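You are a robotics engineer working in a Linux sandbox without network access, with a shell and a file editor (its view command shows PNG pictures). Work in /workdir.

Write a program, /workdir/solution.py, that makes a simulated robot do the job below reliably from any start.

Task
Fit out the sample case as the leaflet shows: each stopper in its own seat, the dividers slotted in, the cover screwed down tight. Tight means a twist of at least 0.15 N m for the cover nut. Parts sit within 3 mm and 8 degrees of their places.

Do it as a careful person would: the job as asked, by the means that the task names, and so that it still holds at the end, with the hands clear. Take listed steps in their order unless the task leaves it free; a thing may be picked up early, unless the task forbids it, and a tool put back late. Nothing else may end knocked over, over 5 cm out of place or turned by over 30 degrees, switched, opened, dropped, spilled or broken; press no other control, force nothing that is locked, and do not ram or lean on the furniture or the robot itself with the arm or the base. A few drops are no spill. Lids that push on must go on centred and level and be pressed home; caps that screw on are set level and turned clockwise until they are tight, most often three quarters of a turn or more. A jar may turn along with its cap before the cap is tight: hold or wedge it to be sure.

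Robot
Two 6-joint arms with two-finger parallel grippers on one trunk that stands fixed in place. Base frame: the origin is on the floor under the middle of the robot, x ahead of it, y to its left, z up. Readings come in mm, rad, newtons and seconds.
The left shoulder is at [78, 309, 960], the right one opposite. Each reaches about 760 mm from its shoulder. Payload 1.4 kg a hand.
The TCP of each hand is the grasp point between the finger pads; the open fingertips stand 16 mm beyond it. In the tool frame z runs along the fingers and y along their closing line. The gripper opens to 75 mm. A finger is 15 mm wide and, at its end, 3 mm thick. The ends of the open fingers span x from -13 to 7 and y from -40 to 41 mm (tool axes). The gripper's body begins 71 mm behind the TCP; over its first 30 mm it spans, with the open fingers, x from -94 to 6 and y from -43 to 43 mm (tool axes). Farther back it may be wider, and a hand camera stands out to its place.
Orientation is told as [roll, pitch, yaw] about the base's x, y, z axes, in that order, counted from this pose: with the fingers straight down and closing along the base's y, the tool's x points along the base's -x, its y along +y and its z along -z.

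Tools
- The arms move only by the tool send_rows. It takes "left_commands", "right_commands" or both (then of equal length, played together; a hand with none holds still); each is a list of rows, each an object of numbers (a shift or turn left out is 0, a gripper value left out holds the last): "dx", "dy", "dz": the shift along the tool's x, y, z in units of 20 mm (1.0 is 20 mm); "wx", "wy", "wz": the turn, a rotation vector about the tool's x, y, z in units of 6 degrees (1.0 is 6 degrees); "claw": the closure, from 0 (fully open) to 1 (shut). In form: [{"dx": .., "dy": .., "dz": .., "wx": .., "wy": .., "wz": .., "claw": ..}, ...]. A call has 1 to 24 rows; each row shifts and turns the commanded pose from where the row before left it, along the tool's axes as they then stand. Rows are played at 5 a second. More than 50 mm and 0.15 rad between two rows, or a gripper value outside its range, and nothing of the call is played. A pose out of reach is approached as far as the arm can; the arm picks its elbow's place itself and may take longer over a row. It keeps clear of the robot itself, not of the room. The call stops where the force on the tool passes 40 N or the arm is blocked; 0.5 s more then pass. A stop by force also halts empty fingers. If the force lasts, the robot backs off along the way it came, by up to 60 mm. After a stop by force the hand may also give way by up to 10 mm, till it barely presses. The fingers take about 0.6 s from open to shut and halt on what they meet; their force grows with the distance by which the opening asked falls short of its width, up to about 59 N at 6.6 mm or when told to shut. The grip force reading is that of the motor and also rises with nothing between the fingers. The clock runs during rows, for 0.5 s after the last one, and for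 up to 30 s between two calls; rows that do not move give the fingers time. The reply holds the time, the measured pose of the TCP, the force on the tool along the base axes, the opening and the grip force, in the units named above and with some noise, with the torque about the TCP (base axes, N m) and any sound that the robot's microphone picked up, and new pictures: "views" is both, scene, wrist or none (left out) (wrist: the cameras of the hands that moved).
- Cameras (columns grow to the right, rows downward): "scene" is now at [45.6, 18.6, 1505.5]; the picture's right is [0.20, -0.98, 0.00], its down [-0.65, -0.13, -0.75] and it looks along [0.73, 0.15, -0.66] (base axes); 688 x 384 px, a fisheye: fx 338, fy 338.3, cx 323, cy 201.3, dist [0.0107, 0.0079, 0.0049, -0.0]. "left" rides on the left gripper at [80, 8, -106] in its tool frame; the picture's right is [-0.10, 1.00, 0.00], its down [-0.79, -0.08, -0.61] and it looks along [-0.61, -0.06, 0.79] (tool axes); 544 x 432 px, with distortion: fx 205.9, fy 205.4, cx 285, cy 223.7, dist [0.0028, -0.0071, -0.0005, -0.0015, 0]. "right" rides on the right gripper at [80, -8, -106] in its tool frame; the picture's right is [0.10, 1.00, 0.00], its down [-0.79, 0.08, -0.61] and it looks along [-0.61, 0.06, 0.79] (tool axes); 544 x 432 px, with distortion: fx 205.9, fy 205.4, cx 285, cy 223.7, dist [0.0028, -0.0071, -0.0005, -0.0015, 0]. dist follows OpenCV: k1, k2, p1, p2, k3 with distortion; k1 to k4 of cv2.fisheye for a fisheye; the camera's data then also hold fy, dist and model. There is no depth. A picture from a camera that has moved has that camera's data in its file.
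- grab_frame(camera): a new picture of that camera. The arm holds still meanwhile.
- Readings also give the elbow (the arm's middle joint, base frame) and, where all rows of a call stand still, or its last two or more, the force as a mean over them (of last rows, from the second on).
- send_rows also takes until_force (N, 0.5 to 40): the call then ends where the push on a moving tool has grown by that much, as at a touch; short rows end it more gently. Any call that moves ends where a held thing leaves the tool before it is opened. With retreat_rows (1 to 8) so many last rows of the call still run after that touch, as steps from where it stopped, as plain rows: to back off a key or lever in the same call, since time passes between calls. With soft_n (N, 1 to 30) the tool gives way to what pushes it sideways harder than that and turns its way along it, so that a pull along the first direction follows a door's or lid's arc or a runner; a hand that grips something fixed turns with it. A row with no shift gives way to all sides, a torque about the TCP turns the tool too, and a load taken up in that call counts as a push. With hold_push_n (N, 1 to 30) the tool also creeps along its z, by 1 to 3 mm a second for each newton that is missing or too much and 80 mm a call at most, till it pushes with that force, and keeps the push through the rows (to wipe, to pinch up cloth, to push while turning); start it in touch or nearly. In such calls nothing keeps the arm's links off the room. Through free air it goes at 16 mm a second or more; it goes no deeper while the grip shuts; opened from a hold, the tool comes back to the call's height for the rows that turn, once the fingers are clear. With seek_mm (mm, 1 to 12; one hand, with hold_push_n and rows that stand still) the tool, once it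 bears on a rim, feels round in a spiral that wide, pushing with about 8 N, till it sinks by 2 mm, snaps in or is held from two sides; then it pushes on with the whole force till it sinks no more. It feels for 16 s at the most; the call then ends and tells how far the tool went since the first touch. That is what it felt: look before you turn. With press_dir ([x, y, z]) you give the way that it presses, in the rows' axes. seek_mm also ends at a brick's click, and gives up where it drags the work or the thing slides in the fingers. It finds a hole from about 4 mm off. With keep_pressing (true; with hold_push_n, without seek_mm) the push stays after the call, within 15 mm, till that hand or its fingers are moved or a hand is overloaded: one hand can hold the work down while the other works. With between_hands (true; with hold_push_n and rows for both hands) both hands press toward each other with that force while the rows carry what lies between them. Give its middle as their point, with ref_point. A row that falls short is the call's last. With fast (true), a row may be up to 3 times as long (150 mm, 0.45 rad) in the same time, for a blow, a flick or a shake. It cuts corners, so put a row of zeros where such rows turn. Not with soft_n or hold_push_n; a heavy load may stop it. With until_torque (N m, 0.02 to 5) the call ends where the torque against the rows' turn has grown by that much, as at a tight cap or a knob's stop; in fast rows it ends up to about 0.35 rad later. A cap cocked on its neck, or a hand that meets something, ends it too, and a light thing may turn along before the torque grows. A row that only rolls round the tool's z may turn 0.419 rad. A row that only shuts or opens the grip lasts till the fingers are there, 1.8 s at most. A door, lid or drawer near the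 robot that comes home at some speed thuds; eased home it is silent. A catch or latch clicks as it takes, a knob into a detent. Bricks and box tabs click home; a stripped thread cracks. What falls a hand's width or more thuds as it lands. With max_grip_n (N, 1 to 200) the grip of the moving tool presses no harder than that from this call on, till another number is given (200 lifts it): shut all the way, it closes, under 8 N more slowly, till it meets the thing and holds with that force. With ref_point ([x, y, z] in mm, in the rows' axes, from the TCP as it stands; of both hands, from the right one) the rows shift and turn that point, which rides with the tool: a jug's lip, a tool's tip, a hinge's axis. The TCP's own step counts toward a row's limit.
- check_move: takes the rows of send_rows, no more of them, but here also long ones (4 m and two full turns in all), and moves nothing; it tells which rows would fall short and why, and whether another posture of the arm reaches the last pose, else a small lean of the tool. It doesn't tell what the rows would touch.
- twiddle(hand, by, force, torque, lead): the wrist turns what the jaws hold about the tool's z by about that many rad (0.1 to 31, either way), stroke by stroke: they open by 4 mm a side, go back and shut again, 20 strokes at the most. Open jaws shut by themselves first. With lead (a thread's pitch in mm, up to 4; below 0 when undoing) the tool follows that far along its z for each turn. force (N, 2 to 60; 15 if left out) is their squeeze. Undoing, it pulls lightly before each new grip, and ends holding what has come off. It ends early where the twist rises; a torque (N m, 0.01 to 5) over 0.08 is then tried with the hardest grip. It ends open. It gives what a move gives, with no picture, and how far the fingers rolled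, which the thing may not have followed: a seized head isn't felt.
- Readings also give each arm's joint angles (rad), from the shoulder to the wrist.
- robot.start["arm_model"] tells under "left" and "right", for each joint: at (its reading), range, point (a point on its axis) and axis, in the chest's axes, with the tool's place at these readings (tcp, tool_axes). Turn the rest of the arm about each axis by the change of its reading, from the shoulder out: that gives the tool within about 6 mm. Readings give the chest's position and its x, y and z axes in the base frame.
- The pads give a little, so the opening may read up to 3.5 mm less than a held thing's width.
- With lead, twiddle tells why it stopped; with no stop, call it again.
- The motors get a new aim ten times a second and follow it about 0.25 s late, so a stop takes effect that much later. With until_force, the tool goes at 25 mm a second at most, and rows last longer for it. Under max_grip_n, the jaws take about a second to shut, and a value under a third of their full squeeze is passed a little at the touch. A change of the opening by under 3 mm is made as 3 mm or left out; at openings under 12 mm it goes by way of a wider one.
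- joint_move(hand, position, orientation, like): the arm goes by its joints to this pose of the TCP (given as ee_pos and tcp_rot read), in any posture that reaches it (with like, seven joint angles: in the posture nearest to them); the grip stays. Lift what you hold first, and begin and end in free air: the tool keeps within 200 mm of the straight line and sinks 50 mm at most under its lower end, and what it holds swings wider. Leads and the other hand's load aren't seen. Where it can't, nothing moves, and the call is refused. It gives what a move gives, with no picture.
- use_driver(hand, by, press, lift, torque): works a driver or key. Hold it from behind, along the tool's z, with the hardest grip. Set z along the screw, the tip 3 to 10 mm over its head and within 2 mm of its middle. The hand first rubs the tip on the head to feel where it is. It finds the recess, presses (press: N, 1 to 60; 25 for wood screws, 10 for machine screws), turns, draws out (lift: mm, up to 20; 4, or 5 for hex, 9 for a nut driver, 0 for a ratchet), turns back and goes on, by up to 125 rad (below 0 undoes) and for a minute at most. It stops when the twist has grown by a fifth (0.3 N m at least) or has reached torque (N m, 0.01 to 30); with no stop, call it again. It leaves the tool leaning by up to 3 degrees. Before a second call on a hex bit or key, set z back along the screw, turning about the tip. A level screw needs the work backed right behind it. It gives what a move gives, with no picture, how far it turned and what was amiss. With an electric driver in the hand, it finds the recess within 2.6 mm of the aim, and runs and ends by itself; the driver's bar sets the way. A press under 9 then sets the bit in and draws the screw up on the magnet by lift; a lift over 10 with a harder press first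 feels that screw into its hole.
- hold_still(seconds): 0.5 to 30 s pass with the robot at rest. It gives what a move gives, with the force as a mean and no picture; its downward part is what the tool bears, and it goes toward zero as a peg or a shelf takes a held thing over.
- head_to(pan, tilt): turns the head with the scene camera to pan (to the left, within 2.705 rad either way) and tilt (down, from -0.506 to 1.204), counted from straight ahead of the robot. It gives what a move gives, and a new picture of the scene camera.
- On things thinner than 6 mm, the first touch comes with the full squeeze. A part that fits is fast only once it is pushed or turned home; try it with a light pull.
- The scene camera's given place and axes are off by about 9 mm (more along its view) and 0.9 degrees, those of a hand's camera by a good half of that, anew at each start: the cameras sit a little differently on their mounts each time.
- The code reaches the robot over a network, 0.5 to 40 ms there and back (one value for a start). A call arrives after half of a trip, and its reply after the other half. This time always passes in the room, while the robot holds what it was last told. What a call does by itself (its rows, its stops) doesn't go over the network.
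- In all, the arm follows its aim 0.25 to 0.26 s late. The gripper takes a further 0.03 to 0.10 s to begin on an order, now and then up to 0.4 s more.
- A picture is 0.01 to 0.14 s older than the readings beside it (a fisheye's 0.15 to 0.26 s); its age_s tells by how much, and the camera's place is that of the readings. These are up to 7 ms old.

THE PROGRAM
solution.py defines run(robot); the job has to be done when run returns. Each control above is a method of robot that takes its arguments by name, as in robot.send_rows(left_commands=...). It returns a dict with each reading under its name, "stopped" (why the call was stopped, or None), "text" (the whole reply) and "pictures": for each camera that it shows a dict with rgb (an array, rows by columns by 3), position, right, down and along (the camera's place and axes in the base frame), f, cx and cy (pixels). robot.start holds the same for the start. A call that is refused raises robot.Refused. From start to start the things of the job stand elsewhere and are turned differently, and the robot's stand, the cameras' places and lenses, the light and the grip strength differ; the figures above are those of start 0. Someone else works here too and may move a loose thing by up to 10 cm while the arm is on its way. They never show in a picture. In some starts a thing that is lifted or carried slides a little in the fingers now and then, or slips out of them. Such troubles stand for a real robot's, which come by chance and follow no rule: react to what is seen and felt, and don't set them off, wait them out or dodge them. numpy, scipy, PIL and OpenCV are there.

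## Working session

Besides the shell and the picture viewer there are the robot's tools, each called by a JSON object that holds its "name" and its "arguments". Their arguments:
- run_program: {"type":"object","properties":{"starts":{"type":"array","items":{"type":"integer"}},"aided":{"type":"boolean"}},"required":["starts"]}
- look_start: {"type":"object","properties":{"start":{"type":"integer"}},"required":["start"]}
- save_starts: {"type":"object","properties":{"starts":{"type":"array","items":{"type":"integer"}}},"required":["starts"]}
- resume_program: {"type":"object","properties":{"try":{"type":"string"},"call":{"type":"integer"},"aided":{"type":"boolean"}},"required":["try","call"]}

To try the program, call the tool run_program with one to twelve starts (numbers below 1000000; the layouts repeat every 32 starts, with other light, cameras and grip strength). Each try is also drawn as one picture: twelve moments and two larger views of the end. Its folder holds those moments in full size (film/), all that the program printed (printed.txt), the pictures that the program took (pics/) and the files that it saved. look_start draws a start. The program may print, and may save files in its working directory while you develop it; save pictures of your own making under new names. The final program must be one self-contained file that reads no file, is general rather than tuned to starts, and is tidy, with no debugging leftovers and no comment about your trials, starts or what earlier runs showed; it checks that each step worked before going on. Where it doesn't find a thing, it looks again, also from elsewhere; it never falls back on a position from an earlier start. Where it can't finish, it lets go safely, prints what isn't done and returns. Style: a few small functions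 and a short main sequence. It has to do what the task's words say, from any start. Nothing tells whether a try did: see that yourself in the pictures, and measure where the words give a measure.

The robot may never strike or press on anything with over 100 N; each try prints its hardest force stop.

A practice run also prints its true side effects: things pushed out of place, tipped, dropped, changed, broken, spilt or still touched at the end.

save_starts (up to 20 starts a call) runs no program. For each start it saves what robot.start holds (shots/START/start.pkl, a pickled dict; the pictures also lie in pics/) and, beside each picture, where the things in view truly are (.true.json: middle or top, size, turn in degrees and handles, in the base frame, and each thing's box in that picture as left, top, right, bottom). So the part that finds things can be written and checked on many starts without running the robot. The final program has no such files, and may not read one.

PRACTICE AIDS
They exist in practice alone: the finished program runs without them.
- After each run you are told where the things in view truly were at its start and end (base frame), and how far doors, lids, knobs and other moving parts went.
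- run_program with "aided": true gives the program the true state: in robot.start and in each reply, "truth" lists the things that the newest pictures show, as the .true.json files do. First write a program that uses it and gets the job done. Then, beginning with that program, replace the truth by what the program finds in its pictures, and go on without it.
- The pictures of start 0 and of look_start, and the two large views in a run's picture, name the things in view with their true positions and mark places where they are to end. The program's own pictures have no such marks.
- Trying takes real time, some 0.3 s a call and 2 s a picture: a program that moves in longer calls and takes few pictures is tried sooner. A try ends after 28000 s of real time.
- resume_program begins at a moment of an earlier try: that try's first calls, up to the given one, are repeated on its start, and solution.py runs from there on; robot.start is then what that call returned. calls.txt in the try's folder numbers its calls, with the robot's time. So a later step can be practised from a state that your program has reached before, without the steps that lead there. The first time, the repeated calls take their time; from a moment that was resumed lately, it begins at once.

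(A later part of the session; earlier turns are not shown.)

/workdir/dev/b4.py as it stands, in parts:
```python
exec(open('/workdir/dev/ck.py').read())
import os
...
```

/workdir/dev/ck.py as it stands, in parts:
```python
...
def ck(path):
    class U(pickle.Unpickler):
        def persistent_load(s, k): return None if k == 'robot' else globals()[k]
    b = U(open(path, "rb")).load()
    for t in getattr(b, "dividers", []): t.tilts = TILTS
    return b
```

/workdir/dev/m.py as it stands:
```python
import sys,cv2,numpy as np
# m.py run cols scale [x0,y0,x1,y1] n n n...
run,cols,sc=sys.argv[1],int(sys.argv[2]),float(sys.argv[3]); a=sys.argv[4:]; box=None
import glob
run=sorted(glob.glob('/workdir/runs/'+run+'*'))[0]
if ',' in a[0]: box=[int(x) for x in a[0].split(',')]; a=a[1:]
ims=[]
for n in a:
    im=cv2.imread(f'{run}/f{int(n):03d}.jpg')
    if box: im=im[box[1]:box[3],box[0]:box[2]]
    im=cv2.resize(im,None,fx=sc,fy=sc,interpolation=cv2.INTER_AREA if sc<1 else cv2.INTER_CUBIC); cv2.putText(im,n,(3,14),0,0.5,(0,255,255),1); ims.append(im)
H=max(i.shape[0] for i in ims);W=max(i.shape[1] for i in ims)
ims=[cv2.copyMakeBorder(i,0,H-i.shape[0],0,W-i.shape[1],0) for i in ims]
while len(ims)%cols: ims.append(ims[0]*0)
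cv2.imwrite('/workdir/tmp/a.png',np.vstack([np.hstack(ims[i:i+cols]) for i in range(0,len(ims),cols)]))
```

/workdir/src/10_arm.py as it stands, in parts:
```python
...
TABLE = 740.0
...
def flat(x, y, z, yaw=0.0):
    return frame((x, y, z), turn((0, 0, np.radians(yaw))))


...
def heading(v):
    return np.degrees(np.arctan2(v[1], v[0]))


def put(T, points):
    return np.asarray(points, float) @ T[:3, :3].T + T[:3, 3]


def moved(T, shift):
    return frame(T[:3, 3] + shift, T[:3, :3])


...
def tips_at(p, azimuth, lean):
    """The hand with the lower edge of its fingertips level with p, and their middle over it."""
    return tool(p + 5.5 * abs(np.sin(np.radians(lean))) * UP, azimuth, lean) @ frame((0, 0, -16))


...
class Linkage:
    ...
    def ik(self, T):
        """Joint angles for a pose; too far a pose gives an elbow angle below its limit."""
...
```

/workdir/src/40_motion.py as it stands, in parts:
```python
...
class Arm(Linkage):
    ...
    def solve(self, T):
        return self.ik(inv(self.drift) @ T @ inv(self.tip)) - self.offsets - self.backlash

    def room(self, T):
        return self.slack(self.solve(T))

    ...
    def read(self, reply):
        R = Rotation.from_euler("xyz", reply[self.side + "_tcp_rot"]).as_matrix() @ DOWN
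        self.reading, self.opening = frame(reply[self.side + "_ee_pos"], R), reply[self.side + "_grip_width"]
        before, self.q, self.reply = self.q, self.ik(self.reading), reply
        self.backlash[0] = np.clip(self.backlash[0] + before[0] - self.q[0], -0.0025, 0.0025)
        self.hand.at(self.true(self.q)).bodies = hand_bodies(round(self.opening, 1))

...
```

View /workdir/tmp/a.png

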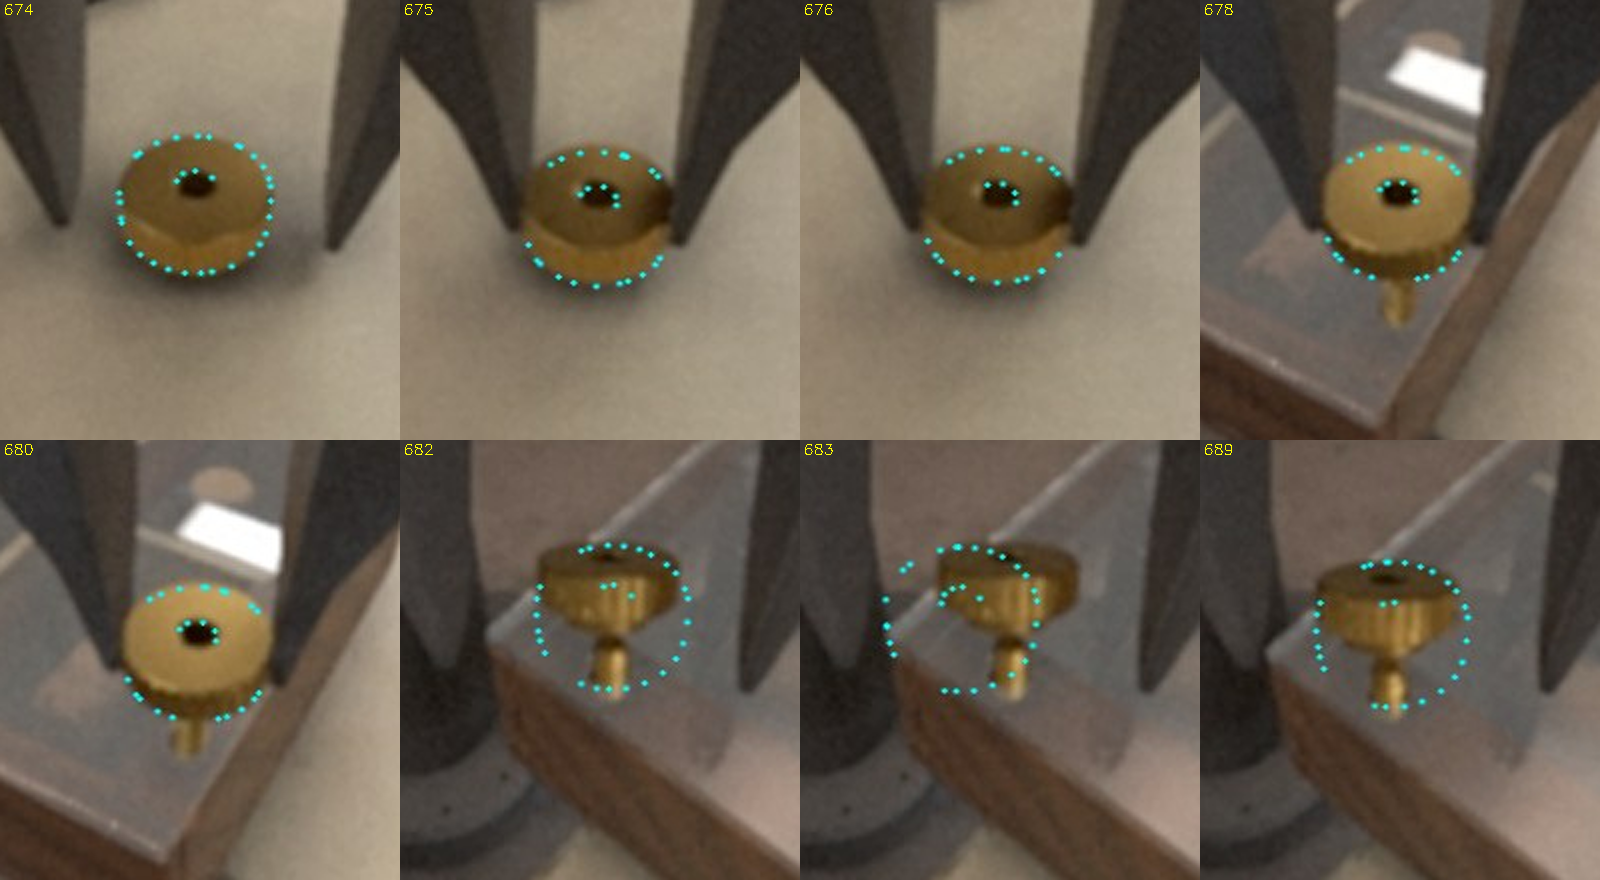

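```bash
cd /workdir && for r in runs/049_start* runs/053_start*; do echo -n "$r: "; awk '/STEP screw_nut/{n=1} /STEP return_case/{n=0} n && / entered| seated| shut/' $r/log.txt | tr -s ' ' | tr '\n' ' ' | sed 's/ entered/\n   e/g; s/seated/s/g'; echo; done; grep -n "def make_nut" -A12 src/30_models.py; grep -n "def make_stud" -A6 src/30_models.py; grep -n "STUD_TOP\|PITCH" src/30_models.py; grep -n "class Thing" -A75 src/20_vision.py src/30_models.py | cut -d- -f3- | cut -c1-160
```

```text
runs/049_start27: 
   e -1.26  s [-0.28 -0.45 3.43] 
   e -4.87  s [ 1.36 -0.2 -0.03] 
   e -3.88  s [-0.03 -0.2 0.4 ] 
   e -2.64  s [ 1.87 1.04 -0.84] 
   e -2.38  s [-0.68 -0.08 2.06] 
   e -5.84  s [ 1.1 0.68 -0.71] 
runs/049_start28: 
   e -1.66  s [ 0.07 -1.18 0.43] 
   e -5.04  s [ 1.01 -0.71 0.45] 
   e -2.48  s [ 1.98 -0.6 -1.09] 
   e -5.31  s [ 0.36 -0.36 -0.6 ] 
runs/049_start29: 
   e -5.17  s [-0.01 0.09 -0.25] 
   e -6.31  s [-0.77 0.57 -1.15]  shut [-3.51 -0.54 -0.56] 
   e -2.23  s [0.32 0.75 0.51] 
   e -1.23  s [-0.53 -0.1 2.93] 
   e -5.36  s [ 1.66 0.56 -0.41] 
runs/049_start57: 
   e -2.42  s [0.27 0.15 1.28] 
   e -4.54  s [ 0.83 -0.14 -0.21] 
   e -2.93  s [-0.66 -0.59 -1.23] 
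   e -4.59  s [-0.31 0.46 -0.55] 
runs/053_start30: 
   e -2.01  s [0.34 0.02 0.4 ] 
   e -5.22  s [ 0.03 -0.81 -0.58] 
   e -3.02  s [ 2.1 1.11 -0.15]  shut [-0.9 -2.18 -2.25] 
   e -4.81  s [-2.62 0.46 -0.72] 
runs/053_start31: 
   e -1.75  s [ 0.6 0.61 -0.27]  shut [-2.36 -0.08 -2.67] 
   e -4.02  s [-0.29 -0.2 0.03] 
   e -3.16  s [ 0.99 -0.52 -1.04] 
   e -3.30  s [ 0.17 -0.13 1.25] 
runs/053_start32: 
   e -3.89  s [ 0.78 -0.1 1.09] 
   e -4.81  s [-0.59 -0.87 -0.58] 
   e -2.60  s [ 1.4 -0.8 -0.18] 
   e -1.23  s [ 0.05 -0.23 2.93] 
   e -5.43  s [ 0.99 1.53 -0.64] 
runs/053_start33: 
   e -6.09  s [-1.93 -0.54 -1.79] 
   e -5.35  s [ 0.78 -0.39 -0.79] 
   e -1.77  s [ 0.48 1.01 -0.17] 
   e -4.40  s [-0.56 0.65 0.12] 
runs/053_start34: 
   e -4.01  s [ 0.36 -0.34 0.8 ] 
   e -4.60  s [0.27 0.33 0.7 ] 
   e -3.40  s [-0.53 1.13 1.66] 
   e -5.64  s [ 0.68 1.01 -0.14] 
runs/053_start35: 
   e -3.47  s [-0.24 -1.11 -0.5 ] 
   e -5.02  s [ 0.35 -1.1 -0. ] 
   e -2.61  s [-0.72 1.04 -1.34] 
   e -4.54  s [0.2 0.04 0.1 ] 
runs/053_start36: 
   e -5.03  s [ 0.71 -1.1 0.22] 
   e -4.63  s [ 0.02 -0.89 0.01] 
   e -3.07  s [ 0.54 1.09 -1.01] 
   e -5.46  s [ 0.57 -0.36 -0.83] 
runs/053_start37: 
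   e -3.40  s [0.3 0.64 0.17] 
   e 0.84 
   e -3.55  s [-0.61 0.81 0.22] 
   e -4.64  s [-0.03 -0.14 0.55] 
   e -2.53  s [-0.27 -0.41 2.46] 
   e -2.70  s [0.34 0.45 2.14] 
   e -2.80  s [-0.59 -1.17 2.37] 
   e -6.74  s [ 1.39 0.39 -1.94] 
111:def make_nut():
112-    hole = drum(6.6, 6.6, (-0.02, 11.02), "slot", trust=0.5, bevel=0.01, sides=12)
113-    return Thing("cover nut", [hole, drum(14, 14, (0, 4), "brass", trust=0), drum(25.3, 25.3, (2.8, 11), "brass", bevel=0.7)],
114-                 width=25.3, round=True)
115-
116-
117-def stances(thing):
118-    """The ways in which a part can come to lie. A divider may lean, and it or the cover may be propped up."""
119-    side, over = turn((0, np.pi / 2, 0)), turn((0, np.pi, 0))
120-    around = lambda R, yaws: [T[:3, :3] @ R for T in turns(yaws)]
121-    if thing.round:
122-        ways = [np.eye(3), over] + around(side, range(0, 360, 30))
123-    elif thing.spin.any():
54:def make_stud():
55-    return Thing("stud", [drum(4.8, 4.8, (-1, STUD_TOP - WALL), "brass", sides=12)], round=True)
56-
57-
58-def lying_cork(name, length, width, colour, home, seat):
59-    body = drum(width, width, (-length / 2, length / 2), colour, frame((0, 0, width / 2), turn((0, np.pi / 2, 0))))
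60-    return Thing(name, [body], width=width, hold=width / 2 - 4, axis=np.eye(3)[0],
7:FLOOR, WALL, STUD_TOP, BOARD, SHEET = 8.4, 46.4, 60.3, 8.0, 3.0
9:PITCH, TIGHT = 0.8, 0.15    # the studs' thread, and the twist that a nut must have (N m)
55:    return Thing("stud", [drum(4.8, 4.8, (-1, STUD_TOP - WALL), "brass", sides=12)], round=True)
src/20_vision.py:49:class Thing:
    """A rigid thing. It may ride on another one, its base: a stopper on the tray, a nut in the hand."""

    def __init__(self, name, bodies, **traits):
        self.name, self.bodies, self.base, self.local = name, bodies, None, np.eye(4)
        self.seen, self.match, self.round, self.astray, self.play, self.home, self.axis = 0.0, 0.0, False, False, None, None, UP
        self.__dict__.update(traits)
        self.spin = traits.get("axis", UP * self.round)     # the turn that doesn't show

    pose = property(lambda self: self.base.pose @ self.local if self.base else self.local)
    place = property(lambda self: self.pose[:3, 3])
    yaw = property(lambda self: heading(self.pose[:3, 0]))
    corners = property(lambda self: np.vstack([body.corners for body in self.bodies]))
    middle = property(lambda self: (self.corners.min(0) + self.corners.max(0)) / 2)
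    centre = property(lambda self: put(self.pose, self.middle))

    def at(self, pose):
        self.local = inv(self.base.pose) @ pose if self.base else pose
        return self

    def on(self, base, local=None, play=None):
        """Lets the thing ride on a base; play is the spread of its pose there, if it sits loosely."""
        pose = self.pose if local is None else base.pose @ local
        self.base, self.play = base, play
        return self.at(pose)

    def rides(self, other):
        return self is other or bool(self.base) and self.base.rides(other)

    def doubt(self, mm):
        """The spread of a shift by that much over its base, and of a turn that moves its outline as far.
        A thing that has gone astray may also lie askew on something."""
        yaw = 0 if self.round else min(np.degrees(mm / norm(self.corners[:, :2], axis=1).max()), 4)
        return spread(mm - mm * np.abs(self.pose[2, :3]), mm * (1 - self.spin)) if self.astray else on_table(mm, yaw)

    def resting(self, R):
        """The pose in which it stands on the ground with its middle over the origin, if it is turned so."""
        return frame((*-(R @ self.middle)[:2], -(self.corners @ R[2]).min()), R)

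    def gap(self, points):
        """About how near the points come to the thing; below 0 if one is inside."""
        local, corners = put(inv(self.pose), points), self.corners
        local = local[np.all((local > corners.min(0) - 30) & (local < corners.max(0) + 30), 1)]
        return min((local @ b.planes[:, :3].T + b.planes[:, 3]).max(1).min(initial=30) for b in self.bodies)


class View:
    """A picture, and the pose of its camera."""

    def __init__(self, picture, pose=None):
        self.data, self.rgb = picture, picture["rgb"].astype(np.float32)
        axes = np.transpose([picture[k] for k in ("right", "down", "along")])
        self.pose = frame(picture["position"], turn(angle(axes))) if pose is None else pose
        self.tones = cv2.GaussianBlur(tone(self.rgb), (0, 0), 0.7)
        if picture["model"] == "fisheye":       # the head's camera is the paler one
            self.tones *= np.float32([1.2, 1.65, 1.65])

    eye = property(lambda self: self.pose[:3, 3])
    parts = property(lambda self: [self])

    def pixels(self, points):
        c, (k1, k2, k3, k4, *_) = put(inv(self.pose), points), self.data["dist"]
        x, y = np.moveaxis(c[..., :2] / np.maximum(c[..., 2:], 1.0), -1, 0)
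        r2 = np.clip(x * x + y * y, 1e-12, 5)
        if self.data["model"] == "fisheye":
            t = np.arctan(np.sqrt(r2))
            k = t * (1 + k1 * t ** 2 + k2 * t ** 4 + k3 * t ** 6 + k4 * t ** 8) / np.sqrt(r2)
            x, y = x * k, y * k
        else:
            k = 1 + k1 * r2 + k2 * r2 ** 2
            x, y = x * k + 2 * k3 * x * y + k4 * (r2 + 2 * x * x), y * k + k3 * (r2 + 2 * y * y) + 2 * k4 * x * y
        return np.stack([self.data["f"] * x + self.data["cx"], self.data["fy"] * y + self.data["cy"]], -1)

    def sample(self, image, uv):
        uv = uv.astype(np.float32)
        return cv2.remap(image, uv[..., 0], uv[..., 1], cv2.INTER_CUBIC, borderMode=cv2.BORDER_REPLICATE)
```

```bash
cd /workdir && cat runs/053_start*/log.txt | grep WHY | sed 's/row [0-9]*//; s/[-0-9.]*$//' | sort | uniq -c; for s in 30 31 32 33 34 35 36 37; do echo "== $s"; grep -n "TROUBLE" runs/053_start$s/log.txt | cut -c1-150; done; awk '/STEP return_case/{n=1} n' runs/053_start30/log.txt | grep -v "  m " | head -70 | cut -c1-120
```

```text
      1  WHY stopped in  (left hand): the arm was blocked; the commanded pose is now the measured one 
      2  WHY stopped in  (left hand): the held thing left the tool; the commanded pose is now the measured one 
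     16  WHY stopped in  (left hand): the torque grew by the amount asked; the commanded pose is now the measured one 
      3  WHY stopped in  (right hand): the held thing left the tool; the commanded pose is now the measured one 
      3  WHY stopped in  (right hand): the torque grew by the amount asked; the commanded pose is now the measured on 
     13  WHY stopped in  (right hand): the torque grew by the amount asked; the commanded pose is now the measured one 
== 30
2479:TROUBLE the nut isn't on its stud 2582.60
2496:TROUBLE the nut isn't on its stud 2604.60
2517:TROUBLE the nut isn't on its stud 2627.20
2542:TROUBLE the nut isn't on its stud 2650.00
2567:TROUBLE the nut isn't on its stud 2672.40
2592:TROUBLE the nut isn't on its stud 2694.70
2609:TROUBLE the nut isn't on its stud 2716.60
2634:TROUBLE the nut isn't on its stud 2739.10
2659:TROUBLE the case isn't where it was 2758.10
2697:TROUBLE the case isn't where it was 2781.40
2725:TROUBLE the case isn't where it was 2804.60
== 31
172:TROUBLE the cover nut isn't where it was 145.50
1381:TROUBLE the right arm was stopped: stopped in row 1 (right hand): the held thing left the tool; the commanded pose is now the measured one 1205.1
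2374:TROUBLE the right arm was stopped: stopped in row 6 (right hand): the held thing left the tool; the commanded pose is now the measured one 2603.6
== 32
178:TROUBLE the cover nut isn't where it was 182.90
2295:TROUBLE the case isn't where it was 2712.10
== 33
188:TROUBLE the left arm was stopped: stopped in row 6 (left hand): the held thing left the tool; the commanded pose is now the measured one 163.20
1199:TROUBLE the right arm was stopped: stopped in row 7 (right hand): the held thing left the tool; the commanded pose is now the measured one 1032.9
2330:TROUBLE the case isn't where it was 2720.80
== 34
203:TROUBLE the cover nut isn't where it was 179.50
1468:TROUBLE the short divider isn't where it was 1136.00
2353:TROUBLE the left arm was stopped: stopped in row 6 (left hand): the held thing left the tool; the commanded pose is now the measured one 1968.00
== 35
== 36
== 37
2274:TROUBLE the left arm was stopped: stopped in row 16 (left hand): the arm was blocked; the commanded pose is now the measured one 1928.20
STEP return_case 2739.10 call 1825 real 4581
  [754] fit case 0.80 n=254
  [755] fit case 0.19 n=265
  [756] fit case 0.19 n=273
  spot case [-0.23 -0.25 -0.25]
  [757] fit case 0.07 n=307
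  [758] fit case 0.21 n=267
  [759] fit case 0.25 n=256
  [760] fit case 0.18 n=259
  [761] fit case 0.11 n=299
  [762] fit case 0.21 n=278
TROUBLE the case isn't where it was 2758.10
  [763] trouble scene
  [764] trouble left 74.60
  [765] trouble right 47.70
SAVED tr765 call 1838 t 2758.10
  spot case [0.21 0.13 0.13]
  [766] fit case 0.70 n=178
  [767] fit case 0.70 n=178
  [768] fit case 0.17 n=174
  [769] fit case 0.71 n=178
  [770] fit case 0.18 n=173
  [771] fit case 0.70 n=178
  again case [427.71   7.57 740.  ] 1.36
  [772] fit case 0.78 n=261
  [773] fit case 0.12 n=265
  [774] fit case 0.23 n=272
  spot case [-0.22 -0.23 -0.24]
  [775] fit case 0.09 n=299
  [776] fit case 0.12 n=269
  [777] fit case 0.10 n=286
  [778] fit case 0.17 n=268
  [779] fit case 0.16 n=259
  [780] fit case 0.20 n=255
TROUBLE the case isn't where it was 2781.40
  [781] trouble scene
  [782] trouble left 74.60
  [783] trouble right 59.50
SAVED tr783 call 1855 t 2781.40
  spot case [0.19 0.1  0.1 ]
  [784] fit case 0.77 n=179
  again case [428.     7.96 740.  ] 1.29
  [785] fit case 0.80 n=260
  [786] fit case 0.21 n=283
  [787] fit case 0.36 n=212
  spot case [-0.21 -0.21 -0.21]
  [788] fit case 0.10 n=232
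  [789] fit case 0.21 n=184
  [790] fit case 0.30 n=195
  [791] fit case 0.33 n=199
  [792] fit case 0.23 n=186
  [793] fit case 0.24 n=182
TROUBLE the case isn't where it was 2804.60
  [794] trouble scene
  [795] trouble left 74.60
  [796] trouble right 71.50
SAVED tr796 call 1872 t 2804.60
  spot case [0.09 0.04 0.02]
  [797] fit case 0.71 n=174
  [798] fit case 0.71 n=174
  [799] fit case 0.13 n=174
  [800] fit case 0.71 n=173
  [801] fit case 0.18 n=170
  [802] fit case 0.70 n=173
  again case [465.07   8.86 740.  ] -6.85
  [803] fit case 0.79 n=252
  [804] fit case 0.83 n=229
case [545.45   2.8  740.  ] -5.35 left [ 0.5   0.   -0.87]
  [805] fit case 0.83 n=240
case [558.85   3.54 740.  ] -5.29 left [ 0.5   0.   -0.87]
```

```bash
cd /workdir && python dev/m.py 053_start30 3 0.5 754 755 763 786 794 804; for s in 053_start32 053_start33 049_start57 053_start35; do awk '/STEP return_case/{n=1} n' runs/$s/log.txt | grep -v "  m " | grep "^case\|TROUBLE\|again" | cut -c1-120; echo; done
```

```text
TROUBLE the case isn't where it was 2712.10
  again case [462.78   6.62 740.  ] 12.89
case [544.55  15.8  740.  ] 0.12 left [ 0.5   0.   -0.87]
case [555.38  16.29 740.  ] -0.22 left [ 0.5   0.   -0.87]

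TROUBLE the case isn't where it was 2720.80
  again case [462.15  -5.02 740.  ] 7.23
case [546.67  -5.39 740.  ] -6.40 left [ 0.5   0.   -0.87]
case [562.19  -4.65 740.  ] -6.50 left [ 0.5   0.   -0.87]

TROUBLE the case isn't where it was 2568.50
  again case [492.77  -1.9  740.  ] -18.49
case [576.33 -15.87 740.  ] 1.63 left [ 0.5   0.   -0.87]
case [588.69  -9.93 740.  ] 2.70 left [ 0.5   0.   -0.87]

case [552.57  19.29 740.  ] 0.80 left [ 0.5   0.   -0.87]
case [565.57  20.52 740.  ] 0.83 left [ 0.5   0.   -0.87]
```

View /workdir/tmp/a.png

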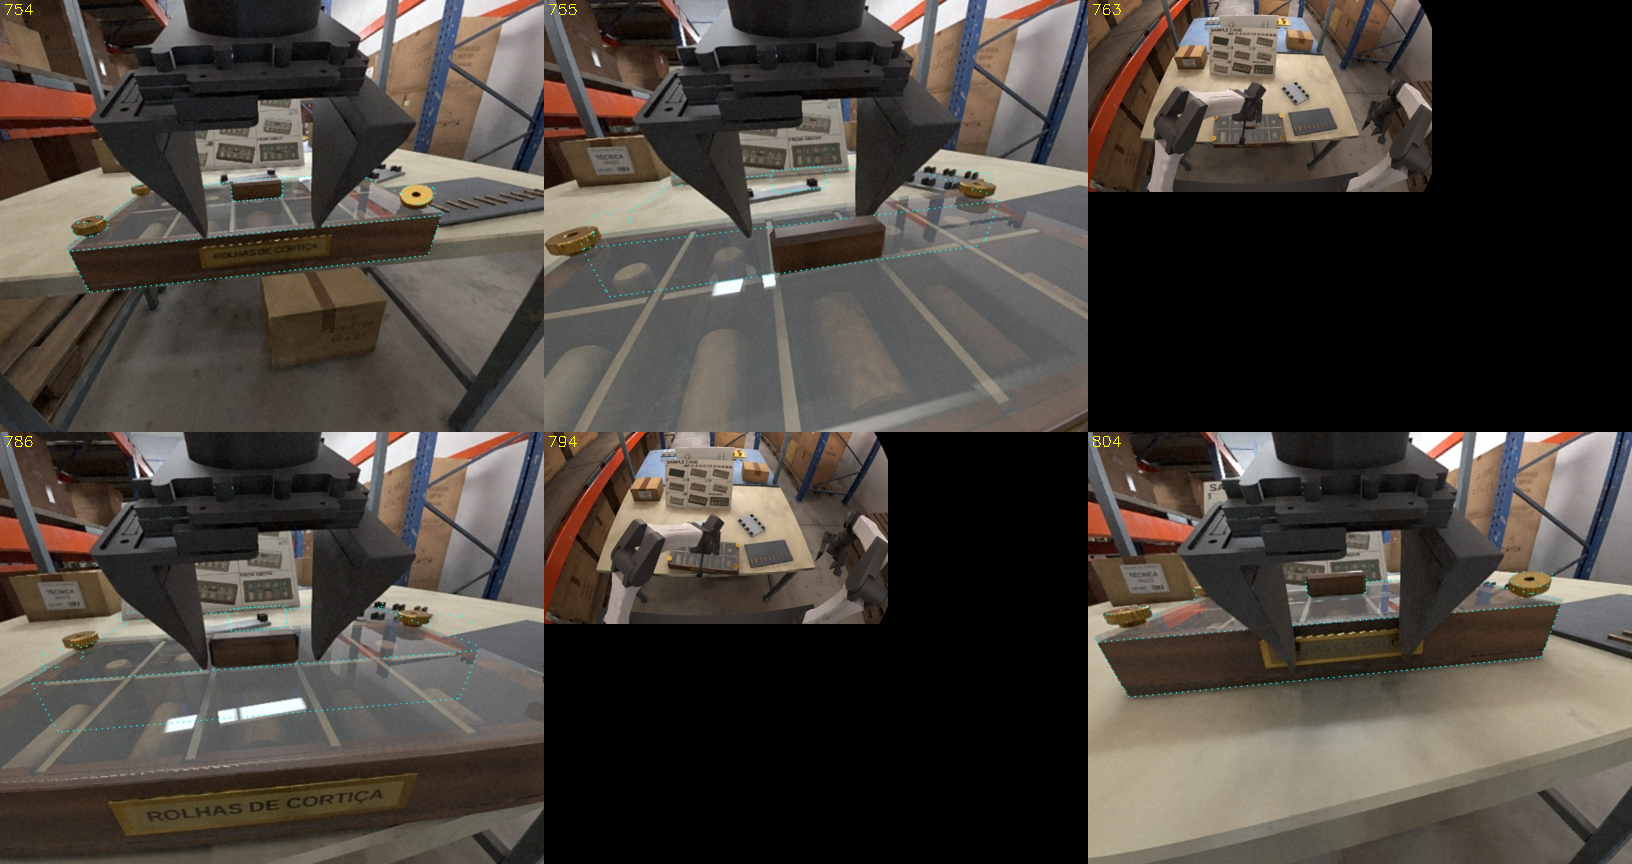

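```bash
cd /workdir && sed -n 1826,1838p runs/053_start30/calls.txt | cut -c1-260; cat dev/ck.py 2>/dev/null || cat ck.py; sed -n 1,200p src/10_arm.py | grep -v "^$" | cut -c1-170 | sed -n 1,140p
```

```text
1826 2740.1 s joint_move
1827 2745.5 s send_rows
1828 2746.9 s send_rows
1829 2747.6 s send_rows
1830 2748.3 s joint_move
1831 2752.3 s send_rows
1832 2752.3 s grab_frame
1833 2753.5 s send_rows
1834 2758.1 s send_rows
1835 2758.1 s grab_frame
1836 2760.3 s grab_frame
1837 2760.4 s grab_frame
1838 2760.4 s grab_frame
exec(open('/workdir/dev/dv.py').read())
def ck(path):
    class U(pickle.Unpickler):
        def persistent_load(s, k): return None if k == 'robot' else globals()[k]
    b = U(open(path, "rb")).load()
    for t in getattr(b, "dividers", []): t.tilts = TILTS
    return b
from contextlib import suppress
from functools import cache, partial
from itertools import accumulate, product, takewhile
import cv2
import numpy as np
from scipy.ndimage import gaussian_filter1d
from scipy.optimize import least_squares
from scipy.spatial import ConvexHull
from scipy.spatial.transform import Rotation
TABLE = 740.0
DOWN = np.diag([-1.0, 1.0, -1.0])
UP = np.array([0.0, 0, 1])
class Trouble(Exception):
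    """A step that could not be done."""
def frame(p=(0, 0, 0), R=np.eye(3)):
    T = np.eye(4)
    T[:3, :3], T[:3, 3] = R, p
    return T
def turn(v):
    return cv2.Rodrigues(np.asarray(v, float))[0]
def angle(R):
    return Rotation.from_matrix(R[:3, :3]).as_rotvec()
def flat(x, y, z, yaw=0.0):
    return frame((x, y, z), turn((0, 0, np.radians(yaw))))
def turns(yaws):
    return [flat(0, 0, 0, yaw) for yaw in yaws]
def heading(v):
    return np.degrees(np.arctan2(v[1], v[0]))
def put(T, points):
    return np.asarray(points, float) @ T[:3, :3].T + T[:3, 3]
def moved(T, shift):
    return frame(T[:3, 3] + shift, T[:3, :3])
def tool(p, azimuth, lean, roll=0.0):
    """The hand at p, its fingers leaning from straight down toward the azimuth."""
    R = turn((0, 0, np.radians(azimuth))) @ turn((0, -np.radians(lean), 0)) @ DOWN
    return frame(p, R @ turn((0, 0, -np.radians(roll))))
def tips_at(p, azimuth, lean):
    """The hand with the lower edge of its fingertips level with p, and their middle over it."""
    return tool(p + 5.5 * abs(np.sin(np.radians(lean))) * UP, azimuth, lean) @ frame((0, 0, -16))
def between(A, B, s):
    return frame(A[:3, 3] + s * (B[:3, 3] - A[:3, 3]), A[:3, :3] @ turn(s * angle(A[:3, :3].T @ B[:3, :3])))
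inv = np.linalg.inv
norm = np.linalg.norm
# ---------------------------------------------------------------- the arms' geometry
UPPER, FORE, CROOK, WRIST, TOOL = 264.0, np.hypot(60, 245), np.arctan2(60, 245), 74.0, np.array([44, 0, 166.2])
LOW, HIGH = np.array([-2.5, -1.5, 0.45, -1.5, 0.07, -2.02]), np.array([2.5, 2.0, 3.0, 1.5, 3.07, 2.02])
class Linkage:
    """The geometry of one arm. The left one is the right one's mirror image."""
    def __init__(self, side):
        self.side, self.sign = side, 1 if side == "right" else -1
        self.base = np.array([60, -300 * self.sign, 960.0])
    def links(self, q):
        s = self.sign
        steps = [(self.base, (0, 0, s * q[0])), ((20, 0, 0), (0, q[1], 0)), ((0, 0, UPPER), (0, q[2], 0)),
                 ((-60, 0, 245), (0, q[3], 0)), ((0, 0, WRIST), (s * (q[4] - np.pi / 2), 0, 0)),
                 ((0, 0, 0), (0, 0, s * q[5])), (TOOL, (0, 0, 0))]
        return list(accumulate((frame(p, turn(v)) for p, v in steps), np.matmul))
    def fk(self, q):
        return self.links(q)[-1]
    def jacobian(self, q, point=None):
        *links, tcp = self.links(q)
        axes = [T[:3, k] * s for T, k, s in zip(links, (2, 1, 1, 1, 0, 2), (self.sign, 1, 1, 1, self.sign, self.sign))]
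        arms = (tcp[:3, 3] if point is None else point) - np.array(links)[:, :3, 3]
        return np.vstack([np.cross(axes, arms).T, np.transpose(axes)])
    def ik(self, T):
        """Joint angles for a pose; too far a pose gives an elbow angle below its limit."""
        x, y, z = T[:3, 3] - T[:3, :3] @ TOOL - self.base
        swing = np.arctan2(y, x)
        R = turn((0, 0, -swing)) @ T[:3, :3]
        pitch, wag, roll = np.arctan2(R[0, 2], R[2, 2]) % (2 * np.pi), -np.arcsin(R[1, 2]), np.arctan2(R[1, 0], R[1, 1])
        r, z = np.hypot(x, y) - 20 - WRIST * np.sin(pitch), z - WRIST * np.cos(pitch)
        bend = np.arccos(np.clip((r * r + z * z - UPPER ** 2 - FORE ** 2) / (2 * UPPER * FORE), -1, 1))
        lift = np.arctan2(r, z) - np.arctan2(FORE * np.sin(bend), UPPER + FORE * np.cos(bend))
        elbow = bend + CROOK
        return np.array([self.sign * swing, lift, elbow, pitch - lift - elbow, self.sign * wag + np.pi / 2, self.sign * roll])
    @staticmethod
    def slack(q):
        """How far the joints stay from their limits, in rad."""
        return min((q - LOW).min(), (HIGH - q).min())
```

```bash
cd /workdir && cat > tmp/q.py <<'E'
exec(open('/workdir/dev/ck.py').read())
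import glob
for f in ['053_start30/tr765','053_start30/tr783','053_start30/tr796']+[sorted(glob.glob('runs/%s/tr*.ck'%r))[-1][5:-3] for r in ('053_start32','053_start33','049_start57')]:
    b=ck('runs/'+f+'.ck'); a=b.left
    print(f,'tips',put(a.pose,(0,0,16)),'z',a.pose[:3,2],'q',a.q,'cmd',a.ik(a.aim),'F',a.reply['left_contact_force'], 'home',b.case.home[:3,3],heading(b.case.home[:3,0]))
    case=flat(428,8,TABLE,1)
    hook=tips_at((-90,0,20),0,30)
    for d in (50,0): print('   start q',a.solve(case@moved(hook,(-14,0,d))), a.room(case@moved(hook,(-14,0,d))))
print(b.case.corners.min(0),b.case.corners.max(0))
E
python tmp/q.py; ls runs/053_start30/film | head -20
```

```text
053_start30/tr765 tips [463.63  12.85 791.31] z [ 0.48 -0.04 -0.88] q [0.67 0.73 1.55 0.4  1.82 0.53] cmd [0.67 0.82 1.56 0.31 1.82 0.52] F [-3.5, 2.0, 0.7] home [579.61   4.11 740.  ] -4.521925410496529
   start q [0.95 0.41 1.97 0.41 1.97 0.9 ] 1.0281299308370015
   start q [0.95 0.53 2.03 0.23 1.97 0.9 ] 0.9702276353893118
053_start30/tr783 tips [462.59   8.15 792.45] z [ 0.48 -0.05 -0.87] q [0.68 0.74 1.54 0.4  1.82 0.53] cmd [0.67 0.82 1.56 0.31 1.82 0.52] F [-4.5, 2.7, 2.7] home [579.61   4.11 740.  ] -4.521925410496529
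   start q [0.95 0.42 1.97 0.41 1.97 0.9 ] 1.028066890532339
   start q [0.95 0.54 2.03 0.23 1.97 0.9 ] 0.9708391132549945
053_start30/tr796 tips [463.29   4.42 791.23] z [ 0.5  -0.05 -0.87] q [0.69 0.74 1.54 0.38 1.83 0.53] cmd [0.67 0.82 1.56 0.31 1.82 0.52] F [-5.5, 2.0, 5.1] home [579.61   4.11 740.  ] -4.521925410496529
   start q [0.95 0.42 1.97 0.41 1.97 0.9 ] 1.0293677803730286
   start q [0.95 0.54 2.03 0.23 1.97 0.9 ] 0.9715140006340599
053_start32/tr613 tips [461.41  13.34 791.56] z [ 0.48 -0.01 -0.88] q [0.66 0.74 1.53 0.44 1.79 0.64] cmd [0.66 0.81 1.56 0.33 1.8  0.63] F [-4.5, 1.7, 2.1] home [578.97  20.58 740.  ] 0.3389629161613331
   start q [0.93 0.42 1.96 0.41 1.92 0.93] 1.0353981447440186
   start q [0.93 0.54 2.02 0.23 1.92 0.93] 0.9764797560863969
053_start33/tr675 tips [455.99   2.81 796.38] z [ 0.46 -0.08 -0.89] q [0.71 0.72 1.53 0.41 1.84 0.55] cmd [0.7  0.82 1.54 0.28 1.87 0.54] F [-6.0, 2.7, 2.6] home [581.43  -0.74 740.  ] -6.014995181095915
   start q [0.98 0.41 1.96 0.4  2.03 0.94] 1.0368981951932332
   start q [0.98 0.53 2.02 0.22 2.03 0.94] 0.9766011101521355
049_start57/tr603 tips [489.41 -11.9  793.38] z [ 0.48  0.06 -0.88] q [0.7  0.91 1.21 0.7  1.93 0.68] cmd [0.7  0.99 1.21 0.61 1.93 0.68] F [-4.8, 3.5, 1.7] home [609.4   -4.33 740.  ] 5.9234564897042805
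   start q [0.96 0.41 1.98 0.47 2.   0.85] 1.0179486091772676
   start q [0.95 0.53 2.04 0.29 2.   0.85] 0.9591717563803854
[ -78. -166.    0.] [ 78.  166.   46.4]
00_0s.png
01_145s.png
02_329s.png
03_793s.png
04_1208s.png
05_2036s.png
06_2507s.png
07_2639s.png
08_2684s.png
09_2760s.png
10_2793s.png
11_2840s.png
```

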